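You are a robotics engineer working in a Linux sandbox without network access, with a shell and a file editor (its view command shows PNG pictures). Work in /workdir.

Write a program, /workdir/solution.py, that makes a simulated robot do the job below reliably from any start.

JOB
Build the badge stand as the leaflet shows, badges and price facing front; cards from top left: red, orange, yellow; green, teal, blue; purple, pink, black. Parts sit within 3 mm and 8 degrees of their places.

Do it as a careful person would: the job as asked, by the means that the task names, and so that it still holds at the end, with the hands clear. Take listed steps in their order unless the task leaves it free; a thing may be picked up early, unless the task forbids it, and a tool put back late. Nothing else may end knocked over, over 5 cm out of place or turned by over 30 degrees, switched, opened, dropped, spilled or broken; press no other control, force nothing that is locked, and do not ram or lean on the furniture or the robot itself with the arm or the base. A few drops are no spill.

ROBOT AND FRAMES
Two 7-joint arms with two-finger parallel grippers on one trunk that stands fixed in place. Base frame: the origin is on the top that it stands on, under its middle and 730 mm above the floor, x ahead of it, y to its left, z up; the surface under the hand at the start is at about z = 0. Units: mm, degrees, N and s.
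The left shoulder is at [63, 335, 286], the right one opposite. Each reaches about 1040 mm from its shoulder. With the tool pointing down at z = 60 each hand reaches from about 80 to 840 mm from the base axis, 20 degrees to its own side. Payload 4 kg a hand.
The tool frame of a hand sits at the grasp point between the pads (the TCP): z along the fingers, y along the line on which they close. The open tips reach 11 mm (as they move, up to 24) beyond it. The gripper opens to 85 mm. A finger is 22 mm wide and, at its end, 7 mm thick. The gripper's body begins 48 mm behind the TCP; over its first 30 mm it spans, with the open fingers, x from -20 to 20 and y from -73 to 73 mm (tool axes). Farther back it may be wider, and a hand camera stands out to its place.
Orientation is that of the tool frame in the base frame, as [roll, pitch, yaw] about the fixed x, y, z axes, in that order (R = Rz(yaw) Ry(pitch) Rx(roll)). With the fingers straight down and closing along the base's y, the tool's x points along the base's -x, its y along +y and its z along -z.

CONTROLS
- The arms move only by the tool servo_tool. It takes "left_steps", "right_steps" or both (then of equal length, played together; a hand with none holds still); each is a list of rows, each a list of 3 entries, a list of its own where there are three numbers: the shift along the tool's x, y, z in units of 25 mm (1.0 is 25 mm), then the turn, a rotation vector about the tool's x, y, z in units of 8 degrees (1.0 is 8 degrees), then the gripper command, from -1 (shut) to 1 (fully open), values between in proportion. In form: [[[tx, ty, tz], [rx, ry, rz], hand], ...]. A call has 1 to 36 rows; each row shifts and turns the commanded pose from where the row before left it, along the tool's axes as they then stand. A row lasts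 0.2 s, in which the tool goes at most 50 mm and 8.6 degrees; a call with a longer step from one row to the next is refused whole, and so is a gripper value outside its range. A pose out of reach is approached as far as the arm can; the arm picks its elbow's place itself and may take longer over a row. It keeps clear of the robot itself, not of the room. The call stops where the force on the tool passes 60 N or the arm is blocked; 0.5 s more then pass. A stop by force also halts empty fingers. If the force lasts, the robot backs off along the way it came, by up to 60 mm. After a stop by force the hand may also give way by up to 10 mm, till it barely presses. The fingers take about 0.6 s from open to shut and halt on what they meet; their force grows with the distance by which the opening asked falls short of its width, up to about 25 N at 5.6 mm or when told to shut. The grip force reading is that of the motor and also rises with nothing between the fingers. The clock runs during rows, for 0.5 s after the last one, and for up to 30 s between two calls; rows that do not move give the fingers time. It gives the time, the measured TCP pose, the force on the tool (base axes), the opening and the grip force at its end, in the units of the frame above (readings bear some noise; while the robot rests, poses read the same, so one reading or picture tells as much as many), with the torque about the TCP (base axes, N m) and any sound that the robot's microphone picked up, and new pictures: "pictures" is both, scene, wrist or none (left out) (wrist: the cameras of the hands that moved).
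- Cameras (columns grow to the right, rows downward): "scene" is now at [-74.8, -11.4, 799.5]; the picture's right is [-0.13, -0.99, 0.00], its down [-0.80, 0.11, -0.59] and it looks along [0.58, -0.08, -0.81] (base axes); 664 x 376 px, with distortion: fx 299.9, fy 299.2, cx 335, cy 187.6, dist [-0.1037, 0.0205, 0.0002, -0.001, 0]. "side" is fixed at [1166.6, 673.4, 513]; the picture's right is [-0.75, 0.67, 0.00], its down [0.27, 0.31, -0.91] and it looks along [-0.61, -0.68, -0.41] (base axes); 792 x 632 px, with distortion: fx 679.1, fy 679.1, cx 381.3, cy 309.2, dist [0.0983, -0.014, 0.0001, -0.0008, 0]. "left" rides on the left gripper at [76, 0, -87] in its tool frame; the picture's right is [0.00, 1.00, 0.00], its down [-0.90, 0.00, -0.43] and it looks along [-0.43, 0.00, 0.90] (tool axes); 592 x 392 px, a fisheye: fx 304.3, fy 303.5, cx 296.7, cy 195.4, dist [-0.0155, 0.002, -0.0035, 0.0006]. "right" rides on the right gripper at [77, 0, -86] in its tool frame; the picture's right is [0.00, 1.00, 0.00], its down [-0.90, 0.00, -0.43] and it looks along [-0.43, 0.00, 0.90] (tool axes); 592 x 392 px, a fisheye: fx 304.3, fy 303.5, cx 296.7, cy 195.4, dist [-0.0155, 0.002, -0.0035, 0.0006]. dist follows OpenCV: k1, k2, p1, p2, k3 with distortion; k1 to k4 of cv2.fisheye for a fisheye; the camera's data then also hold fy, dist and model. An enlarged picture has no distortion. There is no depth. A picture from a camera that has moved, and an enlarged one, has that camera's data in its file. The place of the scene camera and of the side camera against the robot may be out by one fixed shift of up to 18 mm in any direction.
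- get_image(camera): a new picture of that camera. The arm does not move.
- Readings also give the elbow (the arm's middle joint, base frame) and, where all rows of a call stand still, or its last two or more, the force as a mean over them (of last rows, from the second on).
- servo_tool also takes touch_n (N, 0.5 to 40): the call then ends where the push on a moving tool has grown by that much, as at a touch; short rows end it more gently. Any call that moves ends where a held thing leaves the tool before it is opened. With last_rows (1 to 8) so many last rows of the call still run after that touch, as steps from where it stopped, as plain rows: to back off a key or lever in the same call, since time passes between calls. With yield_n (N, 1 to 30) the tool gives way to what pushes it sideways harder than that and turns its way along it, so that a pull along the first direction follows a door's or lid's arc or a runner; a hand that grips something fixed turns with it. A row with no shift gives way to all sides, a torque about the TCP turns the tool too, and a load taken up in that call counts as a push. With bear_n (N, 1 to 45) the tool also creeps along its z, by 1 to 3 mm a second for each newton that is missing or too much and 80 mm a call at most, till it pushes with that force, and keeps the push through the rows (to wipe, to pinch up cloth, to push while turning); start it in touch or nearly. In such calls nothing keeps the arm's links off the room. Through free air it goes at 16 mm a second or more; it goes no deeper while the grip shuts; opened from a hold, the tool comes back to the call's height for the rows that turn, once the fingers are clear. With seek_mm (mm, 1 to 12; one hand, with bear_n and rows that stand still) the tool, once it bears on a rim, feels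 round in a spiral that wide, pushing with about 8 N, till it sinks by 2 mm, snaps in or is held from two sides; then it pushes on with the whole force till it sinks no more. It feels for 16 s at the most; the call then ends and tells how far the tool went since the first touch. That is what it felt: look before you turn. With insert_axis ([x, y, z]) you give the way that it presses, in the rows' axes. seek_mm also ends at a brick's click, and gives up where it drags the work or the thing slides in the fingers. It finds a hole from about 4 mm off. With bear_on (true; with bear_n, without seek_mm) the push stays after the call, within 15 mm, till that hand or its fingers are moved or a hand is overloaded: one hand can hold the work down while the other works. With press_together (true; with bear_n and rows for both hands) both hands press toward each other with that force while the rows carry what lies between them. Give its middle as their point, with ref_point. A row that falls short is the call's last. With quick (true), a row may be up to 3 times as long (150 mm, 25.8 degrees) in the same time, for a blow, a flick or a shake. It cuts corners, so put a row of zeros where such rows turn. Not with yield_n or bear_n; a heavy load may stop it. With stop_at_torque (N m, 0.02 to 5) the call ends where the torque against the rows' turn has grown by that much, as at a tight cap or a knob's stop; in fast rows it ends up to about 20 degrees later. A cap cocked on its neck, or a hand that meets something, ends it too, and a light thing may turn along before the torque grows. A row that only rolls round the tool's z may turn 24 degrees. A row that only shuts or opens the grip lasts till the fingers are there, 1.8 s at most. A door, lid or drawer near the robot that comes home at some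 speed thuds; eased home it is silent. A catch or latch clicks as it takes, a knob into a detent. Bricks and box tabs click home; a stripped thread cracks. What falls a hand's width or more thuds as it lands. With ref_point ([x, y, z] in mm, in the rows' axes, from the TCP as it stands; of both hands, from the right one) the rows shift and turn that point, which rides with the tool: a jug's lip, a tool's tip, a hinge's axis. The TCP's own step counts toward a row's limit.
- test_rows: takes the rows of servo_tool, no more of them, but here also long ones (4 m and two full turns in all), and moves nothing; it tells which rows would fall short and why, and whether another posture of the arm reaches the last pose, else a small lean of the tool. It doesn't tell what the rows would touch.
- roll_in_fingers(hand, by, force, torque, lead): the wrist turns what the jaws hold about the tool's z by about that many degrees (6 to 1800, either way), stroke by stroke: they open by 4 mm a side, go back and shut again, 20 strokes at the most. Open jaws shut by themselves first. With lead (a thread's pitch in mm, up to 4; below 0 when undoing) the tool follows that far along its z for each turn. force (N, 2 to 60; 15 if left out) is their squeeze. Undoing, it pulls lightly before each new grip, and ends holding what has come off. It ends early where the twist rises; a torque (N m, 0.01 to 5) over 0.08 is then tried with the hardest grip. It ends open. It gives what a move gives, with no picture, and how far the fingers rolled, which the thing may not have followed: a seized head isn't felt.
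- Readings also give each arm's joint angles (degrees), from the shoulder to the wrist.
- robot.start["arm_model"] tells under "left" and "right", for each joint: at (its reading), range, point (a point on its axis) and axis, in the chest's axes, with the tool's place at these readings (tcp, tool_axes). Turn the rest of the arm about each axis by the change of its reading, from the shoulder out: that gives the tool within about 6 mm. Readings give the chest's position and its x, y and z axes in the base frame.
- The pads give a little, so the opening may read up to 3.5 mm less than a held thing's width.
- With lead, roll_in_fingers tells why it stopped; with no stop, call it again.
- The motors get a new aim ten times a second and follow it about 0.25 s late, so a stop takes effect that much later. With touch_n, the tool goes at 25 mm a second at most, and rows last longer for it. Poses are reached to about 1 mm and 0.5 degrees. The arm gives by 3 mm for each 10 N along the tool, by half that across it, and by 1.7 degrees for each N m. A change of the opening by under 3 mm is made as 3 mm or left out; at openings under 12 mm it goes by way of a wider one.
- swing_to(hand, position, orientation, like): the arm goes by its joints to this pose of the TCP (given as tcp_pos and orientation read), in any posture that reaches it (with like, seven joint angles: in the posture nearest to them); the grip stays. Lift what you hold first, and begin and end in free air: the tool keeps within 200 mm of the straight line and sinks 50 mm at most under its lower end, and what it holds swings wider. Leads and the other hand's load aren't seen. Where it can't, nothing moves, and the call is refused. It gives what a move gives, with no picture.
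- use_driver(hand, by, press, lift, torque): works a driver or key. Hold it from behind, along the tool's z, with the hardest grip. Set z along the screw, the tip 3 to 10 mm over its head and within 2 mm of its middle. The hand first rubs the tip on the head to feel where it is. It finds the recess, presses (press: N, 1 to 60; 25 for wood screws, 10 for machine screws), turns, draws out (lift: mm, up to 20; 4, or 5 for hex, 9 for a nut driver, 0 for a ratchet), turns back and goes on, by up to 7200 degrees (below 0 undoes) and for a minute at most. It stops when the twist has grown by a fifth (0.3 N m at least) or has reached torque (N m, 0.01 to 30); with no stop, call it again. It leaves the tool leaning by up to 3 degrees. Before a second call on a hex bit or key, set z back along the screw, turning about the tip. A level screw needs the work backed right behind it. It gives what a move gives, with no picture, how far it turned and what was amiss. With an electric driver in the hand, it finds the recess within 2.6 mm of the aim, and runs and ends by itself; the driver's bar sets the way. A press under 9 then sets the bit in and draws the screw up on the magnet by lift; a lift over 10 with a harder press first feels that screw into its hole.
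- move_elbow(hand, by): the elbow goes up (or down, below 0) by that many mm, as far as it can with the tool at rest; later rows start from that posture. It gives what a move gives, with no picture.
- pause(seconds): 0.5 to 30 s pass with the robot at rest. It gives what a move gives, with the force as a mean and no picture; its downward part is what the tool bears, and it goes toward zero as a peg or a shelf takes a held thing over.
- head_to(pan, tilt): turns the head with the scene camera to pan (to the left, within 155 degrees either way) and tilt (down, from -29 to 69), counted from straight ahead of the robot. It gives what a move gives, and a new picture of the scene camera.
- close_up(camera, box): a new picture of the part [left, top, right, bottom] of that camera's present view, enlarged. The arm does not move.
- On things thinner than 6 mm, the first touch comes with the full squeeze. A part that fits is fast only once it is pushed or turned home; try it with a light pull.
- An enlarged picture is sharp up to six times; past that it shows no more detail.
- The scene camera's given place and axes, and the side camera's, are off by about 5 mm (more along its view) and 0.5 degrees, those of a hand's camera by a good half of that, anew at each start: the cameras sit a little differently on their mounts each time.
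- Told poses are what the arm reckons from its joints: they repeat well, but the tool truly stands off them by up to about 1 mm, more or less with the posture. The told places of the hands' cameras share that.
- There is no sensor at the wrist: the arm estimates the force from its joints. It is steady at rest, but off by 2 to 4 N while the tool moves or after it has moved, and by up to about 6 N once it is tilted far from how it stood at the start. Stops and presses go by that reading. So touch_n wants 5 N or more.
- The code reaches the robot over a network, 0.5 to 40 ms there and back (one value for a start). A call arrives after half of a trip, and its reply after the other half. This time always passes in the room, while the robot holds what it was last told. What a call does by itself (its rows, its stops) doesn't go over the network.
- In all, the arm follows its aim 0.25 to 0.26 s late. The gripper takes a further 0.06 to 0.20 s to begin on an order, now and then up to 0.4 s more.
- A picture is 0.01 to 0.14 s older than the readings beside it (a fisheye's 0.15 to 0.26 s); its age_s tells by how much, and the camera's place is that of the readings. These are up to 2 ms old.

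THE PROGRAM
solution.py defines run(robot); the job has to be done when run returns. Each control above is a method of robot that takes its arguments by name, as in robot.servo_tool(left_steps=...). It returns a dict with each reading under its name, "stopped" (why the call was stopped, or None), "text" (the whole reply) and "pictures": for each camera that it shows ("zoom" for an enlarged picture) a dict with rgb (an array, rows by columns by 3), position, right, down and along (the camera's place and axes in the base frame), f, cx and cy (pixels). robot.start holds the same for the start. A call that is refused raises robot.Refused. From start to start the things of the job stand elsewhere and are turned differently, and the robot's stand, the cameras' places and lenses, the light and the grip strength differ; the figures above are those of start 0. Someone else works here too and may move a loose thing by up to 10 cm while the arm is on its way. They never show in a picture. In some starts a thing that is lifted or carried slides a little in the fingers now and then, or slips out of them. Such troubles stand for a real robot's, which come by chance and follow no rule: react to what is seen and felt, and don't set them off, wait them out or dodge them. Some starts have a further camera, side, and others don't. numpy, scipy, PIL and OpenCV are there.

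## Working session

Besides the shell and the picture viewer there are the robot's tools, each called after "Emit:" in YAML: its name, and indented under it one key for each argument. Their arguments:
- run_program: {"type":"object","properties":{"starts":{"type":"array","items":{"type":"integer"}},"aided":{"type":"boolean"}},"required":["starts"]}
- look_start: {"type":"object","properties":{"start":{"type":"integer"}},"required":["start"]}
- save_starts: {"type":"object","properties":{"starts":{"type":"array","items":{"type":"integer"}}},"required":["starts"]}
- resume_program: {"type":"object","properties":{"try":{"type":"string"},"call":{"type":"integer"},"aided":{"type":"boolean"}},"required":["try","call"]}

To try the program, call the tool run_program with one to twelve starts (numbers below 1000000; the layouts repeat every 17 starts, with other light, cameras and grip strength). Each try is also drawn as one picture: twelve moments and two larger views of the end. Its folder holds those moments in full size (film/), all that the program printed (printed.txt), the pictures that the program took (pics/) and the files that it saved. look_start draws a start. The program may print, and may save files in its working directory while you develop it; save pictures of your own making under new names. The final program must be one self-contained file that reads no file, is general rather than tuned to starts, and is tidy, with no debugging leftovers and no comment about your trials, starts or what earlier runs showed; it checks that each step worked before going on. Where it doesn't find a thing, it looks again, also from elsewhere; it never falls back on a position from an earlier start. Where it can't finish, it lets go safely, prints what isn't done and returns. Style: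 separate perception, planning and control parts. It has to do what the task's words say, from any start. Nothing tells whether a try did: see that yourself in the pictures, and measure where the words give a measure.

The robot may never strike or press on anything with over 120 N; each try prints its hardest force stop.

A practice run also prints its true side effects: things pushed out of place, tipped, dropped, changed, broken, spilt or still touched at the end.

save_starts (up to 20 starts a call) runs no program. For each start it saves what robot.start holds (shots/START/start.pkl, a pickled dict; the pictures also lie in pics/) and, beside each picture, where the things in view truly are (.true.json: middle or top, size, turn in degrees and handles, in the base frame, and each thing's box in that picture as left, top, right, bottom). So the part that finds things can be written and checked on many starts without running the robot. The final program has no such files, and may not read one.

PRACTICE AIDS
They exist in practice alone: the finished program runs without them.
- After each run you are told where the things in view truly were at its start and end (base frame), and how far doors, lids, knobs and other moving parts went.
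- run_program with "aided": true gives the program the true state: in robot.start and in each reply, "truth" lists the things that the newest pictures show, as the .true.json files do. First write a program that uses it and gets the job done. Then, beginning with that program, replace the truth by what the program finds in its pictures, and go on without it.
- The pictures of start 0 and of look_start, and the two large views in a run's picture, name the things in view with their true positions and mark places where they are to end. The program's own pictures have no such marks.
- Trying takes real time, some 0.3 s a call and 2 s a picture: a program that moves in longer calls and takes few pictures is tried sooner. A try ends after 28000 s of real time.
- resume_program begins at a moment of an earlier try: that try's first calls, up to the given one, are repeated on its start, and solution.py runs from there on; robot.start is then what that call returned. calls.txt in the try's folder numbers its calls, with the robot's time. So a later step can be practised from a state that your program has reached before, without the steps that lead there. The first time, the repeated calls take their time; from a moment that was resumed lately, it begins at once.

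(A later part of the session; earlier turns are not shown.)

Emit:
run_program:
  starts: [7,13,14,15]

```text
start 7: the program ran to its end; ended at 91 s after 36 calls; force stops 0; side effects: none; picture: runs/007_start7/film.png
truly, at the start (base frame, mm): stepped cheek middle [725.0, -45.0, 57.0], turned 90.0 degrees; stepped cheek middle [725.0, 125.0, 57.0], turned 90.0 degrees; plain rail middle [448.0, 48.0, 20.0], turned 89.0 degrees; plain rail middle [612.0, -264.0, 20.0], turned 4.0 degrees; drilled rail middle [575.0, -212.0, 20.0], turned 180.0 degrees; dowel post middle [725.0, 255.0, 61.0], turned 90.0 degrees; dowel post middle [725.0, 325.0, 61.0], turned 90.0 degrees; header sign middle [575.0, -322.0, 30.0], turned 180.0 degrees; price slate middle [660.0, 320.0, 25.0], turned 90.0 degrees; red badge card middle [563.0, 220.0, 44.0], turned 90.0 degrees; orange badge card middle [663.0, 220.0, 44.0], turned 90.0 degrees; yellow badge card middle [463.0, 320.0, 44.0], turned 90.0 degrees; green badge card middle [613.0, 220.0, 44.0], turned 90.0 degrees; teal badge card middle [513.0, 220.0, 44.0], turned 90.0 degrees; blue badge card middle [513.0, 320.0, 44.0], turned 90.0 degrees; purple badge card middle [463.0, 220.0, 44.0], turned 90.0 degrees
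truly, at the end (base frame, mm): stepped cheek middle [725.0, -45.0, 57.0], turned 90.0 degrees; stepped cheek middle [725.0, 125.0, 57.0], turned 90.0 degrees; plain rail middle [448.0, 48.0, 20.0], turned 89.0 degrees; plain rail middle [612.0, -264.0, 20.0], turned 4.0 degrees; drilled rail middle [575.0, -212.0, 20.0], turned 180.0 degrees; dowel post middle [725.0, 255.0, 61.0], turned 90.0 degrees; dowel post middle [725.0, 325.0, 61.0], turned 90.0 degrees; header sign middle [575.0, -322.0, 30.0], turned 180.0 degrees; price slate middle [660.0, 320.0, 25.0], turned 90.0 degrees; red badge card middle [563.0, 220.0, 44.0], turned 90.0 degrees; orange badge card middle [663.0, 220.0, 44.0], turned 90.0 degrees; yellow badge card middle [463.0, 320.0, 44.0], turned 90.0 degrees; green badge card middle [613.0, 220.0, 44.0], turned 90.0 degrees; teal badge card middle [513.0, 220.0, 44.0], turned 90.0 degrees; blue badge card middle [513.0, 320.0, 44.0], turned 90.0 degrees; purple badge card middle [463.0, 220.0, 44.0], turned 90.0 degrees
True None [4.5, 23.6, -0.4, 87.4, 0.2, 69.1, -94.9]
True None [20.8, 46.9, 0.3, 45.8, -0.2, 87.4, -110.4]
True None [4.4, 51.3, -15.0, 38.1, 11.8, 91.6, -13.9]
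True None [2.1, 28.2, -19.4, 82.0, 9.6, 71.6, -22.7]
True None [5.1, 23.5, 0.6, 87.4, -0.3, 69.1, -94.3]
True None [21.0, 46.6, 1.2, 46.2, -0.9, 87.2, -110.0]
True None [4.6, 51.2, -14.2, 38.2, 11.1, 91.5, -13.9]
True None [2.3, 28.0, -18.8, 82.0, 9.3, 71.7, -22.1]
True None [27.3, 41.2, -3.7, 62.6, 0.4, 74.9, -120.2]
True None [24.7, 34.6, -21.2, 79.3, 23.1, 60.1, -51.9]
True None [5.8, 47.6, -47.7, 64.6, 28.5, 75.1, 42.7]
True None [30.1, 43.6, -3.2, 58.0, 0.3, 77.2, -122.4]
True None [28.5, 37.0, -20.2, 74.7, 23.2, 62.7, -53.4]
True None [10.1, 49.1, -46.4, 60.7, 28.5, 76.6, 41.3]

start 13: the program ran to its end; ended at 80 s after 36 calls; force stops 0; side effects: none; picture: runs/007_start13/film.png
truly, at the start (base frame, mm): stepped cheek middle [725.0, -45.0, 57.0], turned 90.0 degrees; stepped cheek middle [725.0, 125.0, 57.0], turned 90.0 degrees; plain rail middle [575.0, -157.0, 20.0], turned 180.0 degrees; plain rail middle [575.0, -267.0, 20.0], turned 180.0 degrees; drilled rail middle [575.0, -212.0, 20.0], turned 180.0 degrees; dowel post middle [725.0, 255.0, 61.0], turned 90.0 degrees; dowel post middle [725.0, 325.0, 61.0], turned 90.0 degrees; header sign middle [761.0, -144.0, 30.0], turned 91.0 degrees; price slate middle [660.0, 320.0, 25.0], turned 90.0 degrees; red badge card middle [563.0, 220.0, 44.0], turned 90.0 degrees; orange badge card middle [663.0, 220.0, 44.0], turned 90.0 degrees; yellow badge card middle [463.0, 320.0, 44.0], turned 90.0 degrees; green badge card middle [613.0, 220.0, 44.0], turned 90.0 degrees; teal badge card middle [513.0, 220.0, 44.0], turned 90.0 degrees; blue badge card middle [513.0, 320.0, 44.0], turned 90.0 degrees; purple badge card middle [463.0, 220.0, 44.0], turned 90.0 degrees
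truly, at the end (base frame, mm): stepped cheek middle [725.0, -45.0, 57.0], turned 90.0 degrees; stepped cheek middle [725.0, 125.0, 57.0], turned 90.0 degrees; plain rail middle [575.0, -157.0, 20.0], turned 180.0 degrees; plain rail middle [575.0, -267.0, 20.0], turned 180.0 degrees; drilled rail middle [575.0, -212.0, 20.0], turned 180.0 degrees; dowel post middle [725.0, 255.0, 61.0], turned 90.0 degrees; dowel post middle [725.0, 325.0, 61.0], turned 90.0 degrees; header sign middle [761.0, -144.0, 30.0], turned 91.0 degrees; price slate middle [660.0, 320.0, 25.0], turned 90.0 degrees; red badge card middle [563.0, 220.0, 44.0], turned 90.0 degrees; orange badge card middle [663.0, 220.0, 44.0], turned 90.0 degrees; yellow badge card middle [463.0, 320.0, 44.0], turned 90.0 degrees; green badge card middle [613.0, 220.0, 44.0], turned 90.0 degrees; teal badge card middle [513.0, 220.0, 44.0], turned 90.0 degrees; blue badge card middle [513.0, 320.0, 44.0], turned 90.0 degrees; purple badge card middle [463.0, 220.0, 44.0], turned 90.0 degrees
True None [5.7, 23.5, 1.2, 87.5, -0.2, 69.1, -94.5]
True None [21.4, 46.7, 1.7, 45.9, -1.0, 87.3, -110.2]
True None [3.8, 51.4, -16.4, 38.2, 12.5, 91.5, -14.0]
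True None [2.1, 28.0, -18.8, 82.1, 8.9, 71.4, -21.7]
True None [5.7, 23.6, 1.2, 87.3, -0.4, 69.3, -94.7]
True None [21.3, 47.0, 1.7, 45.6, -1.2, 87.7, -110.2]
True None [4.2, 51.4, -15.9, 38.1, 12.4, 91.6, -14.1]
True None [2.7, 28.0, -18.2, 82.0, 9.0, 71.5, -21.9]
True None [27.4, 41.4, -3.4, 62.5, 0.3, 75.1, -120.1]
True None [25.3, 34.8, -20.6, 79.0, 23.1, 60.5, -51.6]
True None [6.1, 47.5, -47.3, 64.5, 28.3, 75.3, 42.7]
True None [29.4, 43.9, -4.5, 57.7, 1.0, 77.4, -122.8]
True None [28.9, 36.8, -19.4, 75.0, 22.7, 62.1, -53.3]
True None [9.8, 49.2, -47.1, 61.0, 29.2, 76.3, 40.8]

start 14: the program ran to its end; ended at 91 s after 36 calls; force stops 0; side effects: none; picture: runs/007_start14/film.png
truly, at the start (base frame, mm): stepped cheek middle [675.0, -45.0, 57.0], turned 90.0 degrees; stepped cheek middle [675.0, 125.0, 57.0], turned 90.0 degrees; plain rail middle [568.0, -155.0, 20.0], turned -178.0 degrees; plain rail middle [548.0, -253.0, 20.0], turned -178.0 degrees; drilled rail middle [525.0, -212.0, 20.0], turned 180.0 degrees; dowel post middle [675.0, 255.0, 61.0], turned 90.0 degrees; dowel post middle [675.0, 325.0, 61.0], turned 90.0 degrees; header sign middle [487.0, -352.0, 30.0], turned 0.0 degrees; price slate middle [610.0, 320.0, 25.0], turned 90.0 degrees; red badge card middle [513.0, 220.0, 44.0], turned 90.0 degrees; orange badge card middle [613.0, 220.0, 44.0], turned 90.0 degrees; yellow badge card middle [413.0, 320.0, 44.0], turned 90.0 degrees; green badge card middle [563.0, 220.0, 44.0], turned 90.0 degrees; teal badge card middle [463.0, 220.0, 44.0], turned 90.0 degrees; blue badge card middle [463.0, 320.0, 44.0], turned 90.0 degrees; purple badge card middle [413.0, 220.0, 44.0], turned 90.0 degrees
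truly, at the end (base frame, mm): stepped cheek middle [675.0, -45.0, 57.0], turned 90.0 degrees; stepped cheek middle [675.0, 125.0, 57.0], turned 90.0 degrees; plain rail middle [568.0, -155.0, 20.0], turned -178.0 degrees; plain rail middle [548.0, -253.0, 20.0], turned -178.0 degrees; drilled rail middle [525.0, -212.0, 20.0], turned 180.0 degrees; dowel post middle [675.0, 255.0, 61.0], turned 90.0 degrees; dowel post middle [675.0, 325.0, 61.0], turned 90.0 degrees; header sign middle [487.0, -352.0, 30.0], turned 0.0 degrees; price slate middle [610.0, 320.0, 25.0], turned 90.0 degrees; red badge card middle [513.0, 220.0, 44.0], turned 90.0 degrees; orange badge card middle [613.0, 220.0, 44.0], turned 90.0 degrees; yellow badge card middle [413.0, 320.0, 44.0], turned 90.0 degrees; green badge card middle [563.0, 220.0, 44.0], turned 90.0 degrees; teal badge card middle [463.0, 220.0, 44.0], turned 90.0 degrees; blue badge card middle [463.0, 320.0, 44.0], turned 90.0 degrees; purple badge card middle [413.0, 220.0, 44.0], turned 90.0 degrees
True None [5.7, 23.5, 1.2, 87.5, -0.5, 69.0, -94.7]
True None [21.3, 46.6, 1.7, 46.3, -1.2, 87.1, -110.4]
True None [4.1, 51.5, -16.2, 38.0, 12.5, 91.7, -13.9]
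True None [2.5, 28.1, -18.5, 81.8, 9.0, 71.6, -21.8]
True None [6.5, 23.6, 2.3, 87.3, -0.8, 69.1, -94.3]
True None [20.7, 46.7, 0.6, 46.0, -0.7, 87.3, -110.5]
True None [4.4, 51.4, -14.8, 38.0, 11.4, 91.6, -13.6]
True None [2.0, 28.2, -19.2, 81.9, 9.3, 71.6, -22.2]
True None [27.5, 41.2, -3.1, 62.7, 0.0, 74.9, -119.7]
True None [25.5, 34.6, -20.4, 79.1, 22.8, 60.5, -51.6]
True None [5.9, 47.3, -47.0, 64.9, 27.9, 74.7, 42.8]
True None [30.1, 43.7, -3.0, 57.8, 0.1, 77.2, -122.3]
True None [28.8, 36.9, -19.9, 74.9, 23.1, 62.4, -53.6]
True None [10.5, 49.1, -45.8, 60.4, 28.2, 76.8, 41.3]

start 15: the program ran to its end; ended at 80 s after 36 calls; force stops 0; side effects: none; picture: runs/007_start15/film.png
truly, at the start (base frame, mm): stepped cheek middle [775.0, -45.0, 57.0], turned 90.0 degrees; stepped cheek middle [775.0, 125.0, 57.0], turned 90.0 degrees; plain rail middle [710.0, -366.0, 11.0], turned 0.0 degrees; plain rail middle [625.0, -267.0, 20.0], turned 180.0 degrees; drilled rail middle [625.0, -212.0, 20.0], turned 180.0 degrees; dowel post middle [775.0, 255.0, 61.0], turned 90.0 degrees; dowel post middle [775.0, 325.0, 61.0], turned 90.0 degrees; header sign middle [625.0, -322.0, 30.0], turned 180.0 degrees; price slate middle [710.0, 320.0, 25.0], turned 90.0 degrees; red badge card middle [613.0, 220.0, 44.0], turned 90.0 degrees; orange badge card middle [713.0, 220.0, 44.0], turned 90.0 degrees; yellow badge card middle [513.0, 320.0, 44.0], turned 90.0 degrees; green badge card middle [663.0, 220.0, 44.0], turned 90.0 degrees; teal badge card middle [563.0, 220.0, 44.0], turned 90.0 degrees; blue badge card middle [563.0, 320.0, 44.0], turned 90.0 degrees; purple badge card middle [513.0, 220.0, 44.0], turned 90.0 degrees
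truly, at the end (base frame, mm): stepped cheek middle [775.0, -45.0, 57.0], turned 90.0 degrees; stepped cheek middle [775.0, 125.0, 57.0], turned 90.0 degrees; plain rail middle [710.0, -366.0, 11.0], turned 0.0 degrees; plain rail middle [625.0, -267.0, 20.0], turned 180.0 degrees; drilled rail middle [625.0, -212.0, 20.0], turned 180.0 degrees; dowel post middle [775.0, 255.0, 61.0], turned 90.0 degrees; dowel post middle [775.0, 325.0, 61.0], turned 90.0 degrees; header sign middle [625.0, -322.0, 30.0], turned 180.0 degrees; price slate middle [710.0, 320.0, 25.0], turned 90.0 degrees; red badge card middle [613.0, 220.0, 44.0], turned 90.0 degrees; orange badge card middle [713.0, 220.0, 44.0], turned 90.0 degrees; yellow badge card middle [513.0, 320.0, 44.0], turned 90.0 degrees; green badge card middle [663.0, 220.0, 44.0], turned 90.0 degrees; teal badge card middle [563.0, 220.0, 44.0], turned 90.0 degrees; blue badge card middle [563.0, 320.0, 44.0], turned 90.0 degrees; purple badge card middle [513.0, 220.0, 44.0], turned 90.0 degrees
True None [4.8, 23.4, 0.0, 87.5, 0.0, 68.9, -95.0]
True None [20.9, 46.5, 0.5, 46.2, -0.5, 87.1, -110.2]
True None [4.4, 51.1, -14.9, 38.3, 11.5, 91.4, -13.6]
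True None [1.8, 28.1, -19.5, 81.9, 9.4, 71.6, -22.2]
True None [5.6, 23.6, 1.1, 87.3, -0.4, 69.2, -94.5]
True None [21.3, 46.7, 1.6, 46.0, -1.1, 87.4, -110.2]
True None [3.8, 51.4, -16.5, 38.1, 12.6, 91.7, -14.0]
True None [2.1, 28.0, -18.9, 82.0, 8.9, 71.5, -21.8]
True None [27.2, 41.0, -3.6, 63.0, 0.2, 74.6, -119.8]
True None [24.8, 34.6, -21.2, 79.2, 23.0, 60.4, -51.5]
True None [5.9, 47.5, -47.5, 64.7, 28.4, 75.2, 42.7]
True None [30.0, 43.6, -3.4, 58.1, 0.5, 76.9, -122.6]
True None [28.5, 37.0, -20.3, 74.7, 23.4, 62.6, -53.7]
True None [10.2, 49.0, -46.5, 60.8, 28.8, 76.5, 41.0]
```

```bash
cd /workdir; ls runs
```

```text
002_start0
003_start0
004_start0
005_start0
006_start0
007_start13
007_start14
007_start15
007_start7
```

```bash
cd /workdir && ls -la . src dev runs && cat dev/build.sh && cat src/a_geom.py src/b_shape.py
```

```text
.:
total 76
drwxr-xr-x  8 agent agent  4096 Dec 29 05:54 .
drwxr-xr-x 22 root  root   4096 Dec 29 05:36 ..
drwxr-xr-x  2 agent agent  4096 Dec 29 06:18 dev
drwxr-xr-x  2 agent agent  4096 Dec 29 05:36 pics
drwxr-xr-x 11 agent agent  4096 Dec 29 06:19 runs
drwxr-xr-x 19 agent agent  4096 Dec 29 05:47 shots
-rw-r--r--  1 agent agent 41667 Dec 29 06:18 solution.py
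drwxr-xr-x  2 agent agent  4096 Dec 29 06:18 src
drwxr-xr-x  3 agent agent  4096 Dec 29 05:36 start0

dev:
total 56
drwxr-xr-x 2 agent agent 4096 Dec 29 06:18 .
drwxr-xr-x 8 agent agent 4096 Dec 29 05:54 ..
-rwxr-xr-x 1 agent agent  302 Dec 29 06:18 build.sh
-rw-r--r-- 1 agent agent 6020 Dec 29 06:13 dims.py
-rw-r--r-- 1 agent agent 3110 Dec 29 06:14 dims2.py
-rw-r--r-- 1 agent agent  921 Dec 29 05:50 e1.py
-rw-r--r-- 1 agent agent 1031 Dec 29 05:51 e2.py
-rw-r--r-- 1 agent agent 3229 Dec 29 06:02 e3.py
-rw-r--r-- 1 agent agent 1281 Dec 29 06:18 e4.py
-rw-r--r-- 1 agent agent 2041 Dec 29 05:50 lib0.py
-rw-r--r-- 1 agent agent 3112 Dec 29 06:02 lib1.py
-rw-r--r-- 1 agent agent  643 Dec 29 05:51 mont.py
-rw-r--r-- 1 agent agent  742 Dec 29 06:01 viz.py

runs:
total 44
drwxr-xr-x 11 agent agent 4096 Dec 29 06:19 .
drwxr-xr-x  8 agent agent 4096 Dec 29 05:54 ..
drwxr-xr-x  4 agent agent 4096 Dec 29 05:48 002_start0
drwxr-xr-x  4 agent agent 4096 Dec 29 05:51 003_start0
drwxr-xr-x  4 agent agent 4096 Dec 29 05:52 004_start0
drwxr-xr-x  4 agent agent 4096 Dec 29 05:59 005_start0
drwxr-xr-x  4 agent agent 4096 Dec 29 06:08 006_start0
drwxr-xr-x  4 agent agent 4096 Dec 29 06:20 007_start13
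drwxr-xr-x  4 agent agent 4096 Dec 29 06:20 007_start14
drwxr-xr-x  4 agent agent 4096 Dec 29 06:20 007_start15
drwxr-xr-x  4 agent agent 4096 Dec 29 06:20 007_start7

src:
total 64
drwxr-xr-x 2 agent agent  4096 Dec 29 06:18 .
drwxr-xr-x 8 agent agent  4096 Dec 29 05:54 ..
-rw-r--r-- 1 agent agent  2182 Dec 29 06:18 a_geom.py
-rw-r--r-- 1 agent agent  6516 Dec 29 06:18 b2_parts.py
-rw-r--r-- 1 agent agent  6025 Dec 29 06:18 b_shape.py
-rw-r--r-- 1 agent agent  5405 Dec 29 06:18 c2_search.py
-rw-r--r-- 1 agent agent 10259 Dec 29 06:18 c_fit.py
-rw-r--r-- 1 agent agent  5748 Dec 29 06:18 d_kin.py
-rw-r--r-- 1 agent agent  4251 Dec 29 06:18 f_control.py
#!/bin/bash
cd /workdir; cat $(ls src/*.py | sort -t/ -k2,2 | python3 -c "
import sys
o='a_geom b_shape b2_parts c_fit c2_search c3_find d_kin e_plan f_control g_job'.split()
have=set(l.strip() for l in sys.stdin)
print(' '.join(f'src/{n}.py' for n in o if f'src/{n}.py' in have))") "$@" > solution.py
import itertools
import math

import cv2
import numpy as np
import scipy.fft
from scipy import ndimage
from scipy.optimize import linear_sum_assignment
from scipy.spatial.transform import Rotation

# ============================================================================
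# Geometry.  A pose is a 4 x 4 matrix; lengths are in mm, angles in degrees.
# ============================================================================

X, Y, Z = np.eye(3)
HANDS = ("left", "right")


def vec(*values):
    return np.array(values, float)


def unit(v):
    v = np.asarray(v, float)
    return v / np.maximum(np.linalg.norm(v, axis=-1, keepdims=True), 1e-12)


def pose(rot=None, at=(0, 0, 0)):
    T = np.eye(4)
    if rot is not None:
        T[:3, :3] = rot
    T[:3, 3] = at
    return T


def shift(x=0.0, y=0.0, z=0.0):
    return pose(at=(x, y, z))


def turn(axis, degrees):
    return pose(Rotation.from_rotvec(np.radians(degrees) * unit(axis)).as_matrix())


def inv(T):
    return pose(T[:3, :3].T, -T[:3, :3].T @ T[:3, 3])


def apply(T, points):
    return np.asarray(points, float) @ T[:3, :3].T + T[:3, 3]


def rotvec(R):
    return np.degrees(Rotation.from_matrix(R[:3, :3]).as_rotvec())


def twist(step):
    """The small motion (x, y, z, rx, ry, rz) as a pose."""
    return pose(Rotation.from_rotvec(np.radians(step[3:])).as_matrix(), step[:3])


def untwist(T):
    return np.concatenate([T[:3, 3], rotvec(T)])


def gap(A, B):
    """Distance and angle between two poses."""
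    d = untwist(inv(A) @ B)
    return np.linalg.norm(d[:3]), np.linalg.norm(d[3:])


def blend(A, B, s):
    return A @ twist(untwist(inv(A) @ B) * s)


def raised(T, by):
    return shift(z=by) @ T


def at_height(T, z):
    return raised(T, z - T[2, 3])


def upright(x, y, z, yaw):
    return shift(x, y, z) @ turn(Z, yaw)


def yaw_of(T):
    return math.degrees(math.atan2(T[1, 0], T[0, 0]))


def tilt_of(T):
    return math.degrees(math.acos(np.clip(T[2, 2], -1, 1)))


def tool_down(heading, lean=0.0):
    """Fingers down, the hand camera facing `heading`; `lean` swings the fingers that way."""
    return turn(Z, heading) @ turn(Y, -lean) @ pose(np.diag([-1.0, 1.0, -1.0]))


# ============================================================================
# Shapes: the edges that a camera can measure and the boxes that fill the room.
# ============================================================================


class Shape:
    """Edges cut into short probes, each with its two faces, plus solid boxes."""

    PROBE = 6.0
    WIDE = 50.0

    def __init__(self):
        self.rows = []
        self.boxes = []
        self.table = None

    def edge(self, a, b, face1, face2, widths=(WIDE, WIDE), dark=(0, 0, 0), trim=0.8):
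        """An edge between two faces of the given widths; `dark` points to its darker side."""
        a, b = np.asarray(a, float), np.asarray(b, float)
        length = np.linalg.norm(b - a)
        trim = min(trim / length, 0.25)
        cuts = np.linspace(trim, 1 - trim, max(1, int(length / self.PROBE + 0.37)) + 1)
        for s, t in zip(cuts, cuts[1:]):
            self.rows.append(np.concatenate([a + s * (b - a), a + t * (b - a), face1, face2, dark, widths]))

    def solid(self, low, high):
        low, high = np.asarray(low, float), np.asarray(high, float)
        self.boxes.append(((low + high) / 2, np.abs(high - low) / 2))

    def plate(self, outline, thickness, foot=True):
        """A plate along x and z; the outline (x, z) runs anticlockwise from the foot's left end."""
        corners = [vec(x, 0, z) for x, z in outline]
        sides = list(zip(corners, corners[1:] + corners[:1]))
        normals = [np.cross(unit(b - a), -Y) for a, b in sides]
        lengths = [np.linalg.norm(b - a) for a, b in sides]
        half = Y * thickness / 2
        for i, (a, b) in enumerate(sides):
            if lengths[i] > 3 and (foot or i > 0):
                for s in (-1, 1):
                    self.edge(a + s * half, b + s * half, normals[i], s * Y, (thickness, self.WIDE))
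            if normals[i - 1] @ (b - a) < 0 and (foot or i > 1):
                self.edge(a - half, a + half, normals[i - 1], normals[i], (lengths[i - 1], lengths[i]))

    def frame(self, centre, u, v, face):
        """The four edges of a dark opening, or of a print, with half sides u and v."""
        for side, run in ((u, v), (-u, v), (v, u), (-v, u)):
            yield centre + side - run, centre + side + run, face, -unit(side)

    def slot(self, centre, u, v):
        for a, b, face, inward in self.frame(centre, u, v, Z):
            self.edge(a, b, face, face, dark=inward, trim=0.5)

    def ring(self, centre, radius, face, hole=False, count=12):
        for angle in np.arange(count) * 2 * math.pi / count:
            out = vec(math.cos(angle), math.sin(angle), 0)
            run = np.cross(Z, out) * radius * 0.2
            mid = centre + out * radius * 0.994
            self.edge(mid - run, mid + run, face, face, dark=-out * hole, trim=0)

    def probes(self, eye):
        """Rows of (start, end, face 1, face 2, dark side, face widths) for an eye in this frame."""
        if self.table is None:
            self.table = np.array(self.rows)
        return self.table

    def solids(self):
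        return np.array([box[0] for box in self.boxes]), np.array([box[1] for box in self.boxes])

    def corners(self):
        signs = np.array(list(itertools.product((-1, 1), repeat=3)))
        return np.vstack([centre + signs * half for centre, half in self.boxes])


class Rod(Shape):
    """A chamfered round post, whose outline depends on where it is seen from."""

    def __init__(self, radius, length, chamfer):
        super().__init__()
        self.radius, self.length, self.chamfer = radius, length, chamfer
        self.solid((-radius, -radius, 0), (radius, radius, length))

    def probes(self, eye):
        seen = Shape()
        near = unit(vec(eye[0], eye[1], 0))
        side = np.cross(Z, near)
        grazing = self.radius / max(math.hypot(eye[0], eye[1]), self.radius * 1.01)
        for s in (-1, 1):
            out = self.radius * (grazing * near + s * math.sqrt(1 - grazing ** 2) * side)
            seen.edge(out + Z * 2 * self.chamfer, out + Z * (self.length - 2 * self.chamfer), near, near)
        seen.ring(Z * self.length, self.radius - self.chamfer, Z)
        for angle in np.radians([-50, -25, 0, 25, 50]):
            out = math.cos(angle) * near + math.sin(angle) * side
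            steep = eye[2] > math.hypot(eye[0], eye[1])
            mid = out * self.radius + Z * self.chamfer if steep else out * (self.radius - self.chamfer)
            run = np.cross(Z, out) * 0.8
            seen.edge(mid - run, mid + run, out, out, trim=0)
        return seen.probes(eye)

    def landmarks(self):
        """What looks the same from all sides: the top, and the rim of the round holder."""
        marks = Shape()
        marks.ring(Z * self.length, self.radius - self.chamfer / 2, Z)
        marks.ring(Z * 18, 14, Z)
        return marks.probes(None)


class Body:
    """A thing with a shape, a believed pose and that pose's covariance in its own axes."""

    def __init__(self, name, shape, at):
        self.name, self.shape, self.pose = name, shape, at
        self.cover = np.zeros((6, 6))

    def moved(self, to):
        return Body(self.name, self.shape, to)

    def corners(self):
        return apply(self.pose, self.shape.corners())


def separation(a, b):
    """A lower bound of the distance between two bodies; negative where they overlap."""
    T = inv(a.pose) @ b.pose
    R = T[:3, :3]
    crossed = np.cross(np.eye(3)[:, None], R.T[None]).reshape(9, 3)
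    axes = np.vstack([np.eye(3), R.T, unit(crossed[np.linalg.norm(crossed, axis=1) > 0.05])])
    (ca, ha), (cb, hb) = a.shape.solids(), b.shape.solids()
    apart = np.abs((ca @ axes.T)[:, None] - (apply(T, cb) @ axes.T)[None])
    return (apart - (ha @ np.abs(axes.T))[:, None] - (hb @ np.abs(axes @ R).T)[None]).max(-1).min()


def clearance(movers, obstacles):
    return min((separation(a, b) for a in movers for b in obstacles), default=math.inf)


def block(low, high):
    shape = Shape()
    shape.solid(low, high)
    return shape
```

```bash
cd /workdir && cat src/b2_parts.py src/c_fit.py
```

```text
# ============================================================================
# The kit.  A part's origin is the middle of its foot, x runs along it, z is up,
# and a printed front faces -y.  The base's origin is the middle of its top and
# its x points to the stand's front.
# ============================================================================

MAT_TOP = 9.0
BASE_SIZE = (178.0, 250.0, 20.0)
CHEEK_SLOT = (-9.0, 98.0)
SLATE_SLOT = 76.0
CHEEK_STEPS = ((46.0, 35.0), (0.0, 65.0), (-46.0, 95.0))
CHEEK_NOTCH = (23.5, 6.0)
RAIL_SIZE = (256.0, 22.0, 22.0)
RAIL_NOTCH = (7.0, 4.0)
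CARD_PITCH = 62.0
POST_HOLE = 114.0
POST_LENGTH = 104.0
CARD_ROWS = (("red", "orange", "yellow"), ("green", "teal", "blue"), ("purple", "pink", "black"))


def base_shape():
    shape = Shape()
    a, b, depth = BASE_SIZE[0] / 2, BASE_SIZE[1] / 2, BASE_SIZE[2]
    shape.plate([(-a, -depth), (a, -depth), (a, 0), (-a, 0)], 2 * b, foot=False)
    shape.solid((-a, -b, -depth), (a, b, 0))
    for side in (-1, 1):
        shape.slot(vec(CHEEK_SLOT[0], side * CHEEK_SLOT[1], 0), X * 70.6, Y * 3.2)
    shape.slot(vec(SLATE_SLOT, 0, 0), X * 1.7, Y * 35.5)
    return shape


def cheek_shape():
    shape = Shape()
    outline, risers = [(-70, 0), (70, 0)], (70, 23, -23, -70)
    for (x, top), front, back in zip(CHEEK_STEPS, risers, risers[1:]):
        near, far, floor = x + CHEEK_NOTCH[0] / 2, x - CHEEK_NOTCH[0] / 2, top - CHEEK_NOTCH[1]
        outline += [(front, top), (near, top), (near, floor), (far, floor), (far, top), (back, top)]
        shape.solid((front, -3, 0), (-70, 3, floor))
        shape.solid((front, -3, 0), (near, 3, top))
        shape.solid((far, -3, 0), (back, 3, top))
    shape.plate(outline, 6.0)
    return shape


def bar_shape(height, notches=()):
    shape = Shape()
    a, b = RAIL_SIZE[0] / 2, RAIL_SIZE[1] / 2
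    half, depth = RAIL_NOTCH[0] / 2, RAIL_NOTCH[1]
    cuts = [corner for x in notches for corner in ((x - half, 0), (x - half, depth), (x + half, depth), (x + half, 0))]
    shape.plate([(-a, 0), *cuts, (a, 0), (a, height), (-a, height)], 2 * b + 0.15)
    shape.solid((-a, -b, 0), (a, b, height))
    return shape


def rail_shape(drilled):
    top = RAIL_SIZE[2]
    shape = bar_shape(top, (-CHEEK_SLOT[1], CHEEK_SLOT[1]))
    for x in (-CARD_PITCH, 0, CARD_PITCH):
        shape.slot(vec(x, 0, top), X * 28.5, Y * 1.1)
    for x in (-POST_HOLE, POST_HOLE) if drilled else ():
        shape.ring(vec(x, 0, top), 6.1, Z, hole=True)
    return shape


def header_shape():
    shape = bar_shape(42.0)
    for side in (-1, 1):
        for a, b, face, inward in shape.frame(vec(0, side * 11.1, 21), X * 120, Z * 17, side * Y):
            shape.edge(a, b, face, face, dark=inward)
    return shape


def sheet_shape(width, thickness, height):
    shape = Shape()
    a, cut = width / 2, 1.5
    shape.plate([(cut - a, 0), (a - cut, 0), (a, cut), (a, height), (-a, height), (-a, cut)], thickness)
    shape.solid((-a, -thickness / 2, 0), (a, thickness / 2, height))
    return shape


def card_shape():
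    shape = sheet_shape(56.0, 1.5, 70.0)
    shape.solid((-18, -5.5, 26), (18, 0, 46))
    shape.solid((-12, -5.5, 17), (12, 0, 55))
    return shape


class Kind:
    """A sort of part: its shape, the holder it waits in, and how it is gripped and seated.

    `pinches` lists (x, lowest z of the pads, closing across or along the part, width);
    `depth` is how far the part sinks into its place, and `turns` are the ways it fits there.
    """

    def __init__(self, name, shape, pinches, depth, turns=(0,), holder=None):
        self.name, self.shape, self.pinches, self.depth, self.turns = name, shape, pinches, depth, turns
        self.holder = holder and block((-holder[0] / 2, -holder[1] / 2, 0), (holder[0] / 2, holder[1] / 2, holder[2]))


BAR_GRIPS = (0, -20, 20, -45, 45)
BASE = Kind("base", base_shape(), [], 0)
CHEEK = Kind("cheek", cheek_shape(), [(-44, 58, Y, 6)], 12.0, holder=(84, 25, 15))
RAIL = Kind("plain rail", rail_shape(False), [(x, 4, Y, 22) for x in BAR_GRIPS], 10.0, (0, 180))
DRILLED = Kind("drilled rail", rail_shape(True), RAIL.pinches, 10.0, (0, 180))
CARD = Kind("card", card_shape(), [(0, 57.5, Y, 1.5)], 11.0, holder=(48, 20, 13))
POST = Kind("dowel", Rod(6.0, POST_LENGTH, 1.2), [(0, 78, Y, 12)], 14.0, range(0, 360, 45), holder=(28, 28, 18))
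HEADER = Kind("header", header_shape(), [(x, 16, Y, 22) for x in BAR_GRIPS], 16.0, (0, 180))
SLATE = Kind("price slate", sheet_shape(70.0, 3.0, 32.0), [(0, 15, X, 70)], 7.0, holder=(50, 20, 12))


class Part(Body):
    def __init__(self, kind, at):
        super().__init__(kind.name, kind.shape, at)
        self.kind = kind
        self.colour = None


# ============================================================================
# The robot's hand, in its tool frame.
# ============================================================================

CAMERA_MOUNT = shift(76.5, 0, -86.2) @ turn(Z, 90) @ turn(X, -25.5)
PAD_HALF = 11.0


def fingertip(opening):
    """How far the tips reach beyond the grasp point."""
    return 24.5 - 57.15 * (1 - math.sqrt(1 - ((opening / 2 - 6) / 57.15) ** 2))


def hand_shape(opening, pads=True):
    shape = Shape()
    inner, tip, knuckle = opening / 2, fingertip(opening), 64 + opening * 10 / 85
    for s in (-1, 1):
        if pads:
            shape.solid((-PAD_HALF, s * inner, tip - 38), (PAD_HALF, s * (inner + 6.6), tip))
            shape.solid((-9, s * inner, tip - 38), (9, s * (inner + 13.5), tip - 6))
        shape.solid((-14, s * (inner + 1), tip - 44), (14, s * (inner + 20), tip - 37))
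        heights = np.linspace(tip - 43, -70, 6)
        outer = np.minimum(np.linspace(inner + 30, knuckle + 8, 6), knuckle)
        for i, within in enumerate(np.linspace(inner + 1, 4, 6)[1:]):
            wide = 14 if i == 0 else 20
            shape.solid((-wide, s * max(within, 4), heights[i + 1]), (wide, s * outer[i + 1], heights[i]))
    shape.solid((-20, -42, -100), (20, 42, -48))
    shape.solid((-39, -39, -145), (39, 39, -100))
    shape.solid((-47, -47, -355), (47, 47, -145))
    shape.solid((-57, -20, -123), (-30, 20, -82))
    shape.solid((62, -16, -116), (100, 16, -82))
    shape.solid((40, -47, -178), (88, 47, -138))
    return shape


def link_body(a, b, radius):
    along = unit(b - a)
    side = unit(np.cross(Z + 0.01 * X, along))
    length = np.linalg.norm(b - a)
    frame = pose(np.array([along, side, np.cross(along, side)]).T, a)
    return Body("arm", block((-radius, -radius, -radius), (length, radius, radius)), frame)


class Picture:
    """One picture with its camera; `pose` has the camera's right, down and along as axes."""

    def __init__(self, data, mount=None, screens=()):
        self.rgb = cv2.GaussianBlur(np.asarray(data["rgb"], np.float32), (0, 0), 0.8)
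        self.size = vec(*self.rgb.shape[1::-1])
        axes = Rotation.from_matrix(np.array([data[k] for k in ("right", "down", "along")], float).T)
        self.stance = Body("stance", None, pose(axes.as_matrix(), data["position"]))
        self.mount = mount or Body("mount", None, np.eye(4))
        self.focal = vec(data["f"], data.get("fy") or data["f"])
        self.centre = vec(data["cx"], data["cy"])
        self.lens = data.get("model")
        self.dist = data.get("dist")
        self.screens = list(screens)

    @property
    def pose(self):
        return self.stance.pose @ self.mount.pose

    def project(self, points):
        p = apply(inv(self.pose), points)
        xy, depth = p[..., :2], p[..., 2:]
        if self.lens == "fisheye":
            r = np.maximum(np.linalg.norm(xy, axis=-1, keepdims=True), 1e-9)
            angle = np.arctan2(r, depth)
            xy = xy / r * angle * np.polyval([*self.dist[::-1], 1], np.minimum(angle, 1.3) ** 2)
        else:
            xy = xy / np.maximum(depth, 1e-3)
            if self.lens:
                r2 = np.minimum((xy ** 2).sum(-1, keepdims=True), 3.0)
                xy = xy * (1 + self.dist[0] * r2 + self.dist[1] * r2 ** 2)
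        return xy * self.focal + self.centre - 0.5

    def holds(self, uv, margin=3.0):
        inside = ((uv > margin) & (uv < self.size - 1 - margin)).all(-1)
        if self.lens == "fisheye":
            inside &= np.linalg.norm((uv - self.centre) / self.focal, axis=-1) < 1.0
        return inside

    def sample(self, uv, image=None):
        flat = uv.reshape(-1, uv.shape[-2], 2).astype(np.float32)
        image = self.rgb if image is None else image
        out = cv2.remap(image, flat, None, cv2.INTER_LINEAR, borderMode=cv2.BORDER_REPLICATE)
        return out.reshape(*uv.shape[:-1], *image.shape[2:])


def hidden(points, eye, body, grow):
    """Which of the points the body hides from the eye."""
    back = inv(body.pose)
    start, end = apply(back, points), apply(back, eye)
    ray = end - start
    ray[np.abs(ray) < 1e-6] = 1e-6
    covered = np.zeros(len(points), bool)
    for centre, half in body.shape.boxes:
        t1, t2 = (centre - half - grow - start) / ray, (centre + half + grow - start) / ray
        enter, leave = np.minimum(t1, t2).max(1), np.maximum(t1, t2).min(1)
        covered |= (enter < leave) & (leave > 0) & (leave < 1)
    return covered


class Probes:
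    """The pieces of one body's edges that one picture shows."""

    def __init__(self, picture, body, others):
        self.picture, self.body = picture, body
        eye = picture.pose[:3, 3]
        local_eye = apply(inv(body.pose), eye)
        rows = body.shape.probes(local_eye)
        mid = (rows[:, 0:3] + rows[:, 3:6]) / 2
        distance = np.linalg.norm(local_eye - mid, axis=1)
        facing = (rows[:, 6:12].reshape(-1, 2, 3) * unit(local_eye - mid)[:, None]).sum(-1)
        breadth = facing * rows[:, 15:17] * (picture.focal[0] / distance)[:, None]
        sliver = (facing.min(1) > 0) & (breadth.min(1) < 3.5)
        a, b, mid = (apply(body.pose, p) for p in (rows[:, 0:3], rows[:, 3:6], mid))
        ua, ub = picture.project(a), picture.project(b)
        keep = (facing.max(1) > 0.05) & ~sliver & picture.holds(ua) & picture.holds(ub)
        keep &= np.linalg.norm(ub - ua, axis=1) > 0.25 * np.linalg.norm(b - a, axis=1) * picture.focal[0] / distance
        for other in list(others) + picture.screens:
            if keep.any() and not (other is body and isinstance(body.shape, Rod)):
                grow = -0.2 if other is body else 0.6
                keep[keep] = ~(hidden(a[keep], eye, other, grow) | hidden(b[keep], eye, other, grow))
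        self.keep, self.mid, self.ends = keep, mid[keep], (ua[keep], ub[keep])
        self.uv = picture.project(self.mid)
        self.normal = unit(ub - ua)[keep][:, ::-1] * vec(-1, 1)
        self.per_mm = picture.focal[0] / distance[keep]
        self.slope = np.stack([((picture.project(self.mid + 0.1 * axis) - self.uv) * self.normal).sum(1) / 0.1
                               for axis in (X, Y, Z)], 1)
        self.dark = np.sign(((rows[keep, 12:15] @ body.pose[:3, :3].T) * self.slope).sum(1))

    def __len__(self):
        return len(self.mid)

    def jacobian(self, frame):
        """Pixels across the edge for each mm and degree that the points move in `frame`."""
        R = frame[:3, :3]
        return np.hstack([self.slope @ R, np.radians(np.cross(self.mid - frame[:3, 3], self.slope)) @ R])

    def steps(self, reach, count):
        """The strongest steps in colour across each probe: their offsets in pixels and strengths (0 to 1)."""
        offsets = np.arange(-math.ceil(reach.max()) - 2, math.ceil(reach.max()) + 3)
        along = np.linspace(0, 1, 7)[None, :, None, None]
        a, b = (e[:, None, None] for e in self.ends)
        uv = a + along * (b - a) + offsets[:, None] * self.normal[:, None, None]
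        colour = self.picture.sample(uv).mean(1)
        change = (colour[:, 2:] - colour[:, :-2]) / (colour[:, 1:-1].mean(-1, keepdims=True) + 25)
        plain = np.sqrt((change ** 2).mean(-1))
        signed = np.maximum(-self.dark[:, None] * change.mean(-1), 0)
        force = np.where(self.dark[:, None] == 0, plain, signed)
        before, here, after = force[:, :-2], force[:, 1:-1], force[:, 2:]
        peak = (here > before) & (here >= after) & (np.abs(offsets[2:-2]) <= reach[:, None])
        where = offsets[2:-2] + 0.5 * (after - before) / np.maximum(2 * here - before - after, 1e-9)
        strength = peak * here ** 2 / (here ** 2 + 0.05 ** 2) * (here > 0.02)
        best = np.argsort(-strength * np.exp(-(offsets[2:-2] / reach[:, None]) ** 2), axis=1)[:, :count]
        return np.take_along_axis(where * peak, best, 1), np.take_along_axis(strength, best, 1)


class Fit:
    """Moves bodies and cameras until the bodies' edges lie on the edges in the pictures.

    `free` maps each frame that may move (a body, a picture's stance, a camera's mount) to how
    unsure it is: six spreads along and about its own axes, or a covariance.  Bodies that are
    not free pin the pictures down; `others` only hide things.
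    """

    def __init__(self, pictures, bodies, free, others=(), starts=24):
        self.pictures, self.bodies = pictures, list(bodies)
        self.others = self.bodies + [b for b in others if b not in self.bodies]
        self.slots = {frame: slice(6 * i, 6 * i + 6) for i, frame in enumerate(free)}
        self.prior = np.zeros((6 * len(free), 6 * len(free)))
        for frame, spread in free.items():
            spread = np.asarray(spread, float)
            self.prior[self.slots[frame], self.slots[frame]] = spread if spread.ndim == 2 else np.diag(spread ** 2)
        self.prior += 1e-8 * np.eye(len(self.prior))
        self.origin = {frame: frame.pose.copy() for frame in free}
        self.cover = self.prior
        self.shown = {body: 0 for body in self.bodies}
        self.support = {body: 0.0 for body in self.bodies}
        for share, count in ((1.0, starts), (0.2, 4), (0.0, 1)):
            self.improve(share, count)

    def improve(self, share, starts):
        self.sets = [p for picture in self.pictures for body in self.bodies
                     if len(p := Probes(picture, body, self.others))]
        if not self.sets:
            return
        rows = [self.rows(p) for p in self.sets]
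        J = np.vstack(rows)
        doubt = [share * np.sqrt(((r @ self.prior) * r).sum(1)) for r in rows]
        found = [p.steps(np.minimum(2.5 * d + 4, 70), 8 if share else 3) for p, d in zip(self.sets, doubt)]
        where, strength = (np.vstack(part) for part in zip(*found))
        noise = np.concatenate([np.hypot(0.6, 0.1 * p.per_mm) for p in self.sets])
        doubt = np.concatenate(doubt)
        moved = np.concatenate([untwist(inv(self.origin[f]) @ f.pose) for f in self.slots])
        pull = np.linalg.inv(self.prior)
        guesses = np.random.default_rng(0).normal(size=(starts, len(pull))) @ np.linalg.cholesky(self.prior).T
        guesses *= 0.8 * share
        guesses[0] = 0
        best = None
        for step in guesses:
            for heat in (0.5, 0.35, 0.25, 0.17, 0.11, 0.07, 0.04, 0.02, 0, 0, 0):
                width = np.hypot(noise, heat * doubt)
                vote = strength * np.exp(-0.5 * ((where - (J @ step)[:, None]) / (1.3 * width[:, None])) ** 2)
                total = vote.sum(1)
                aim = (vote * where).sum(1) / (total + 1e-9)
                weight = total / (total + 0.3) / width ** 2 / 3
                normal = J.T @ (J * weight[:, None]) + pull
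                step = np.linalg.solve(normal, J.T @ (weight * aim) - pull @ moved)
            score = vote.max(1).sum() - 0.5 * (step + moved) @ pull @ (step + moved)
            if best is None or score > best[0]:
                best = score, step, normal, vote.max(1), weight, aim - J @ step, J
        self.score, step, normal, match, self.weight, self.residual, self.J = best
        self.cover = np.linalg.inv(normal)
        for frame, slot in self.slots.items():
            frame.pose = frame.pose @ twist(step[slot])
        owner = np.concatenate([[self.bodies.index(p.body)] * len(p) for p in self.sets])
        for i, body in enumerate(self.bodies):
            self.shown[body] = int((owner == i).sum())
            self.support[body] = float(match[owner == i].mean()) if self.shown[body] else 0.0

    def rows(self, probes):
        J = np.zeros((len(probes), len(self.prior)))
        picture = probes.picture
        for frame, at, sign in ((probes.body, probes.body.pose, 1), (picture.stance, picture.stance.pose, -1),
                                (picture.mount, picture.pose, -1)):
            if frame in self.slots:
                J[:, self.slots[frame]] = sign * probes.jacobian(at)
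        return J

    def covariance(self, frame):
        return self.cover[self.slots[frame], self.slots[frame]]

    def spread(self, frame):
        return np.sqrt(np.diag(self.covariance(frame)))
```

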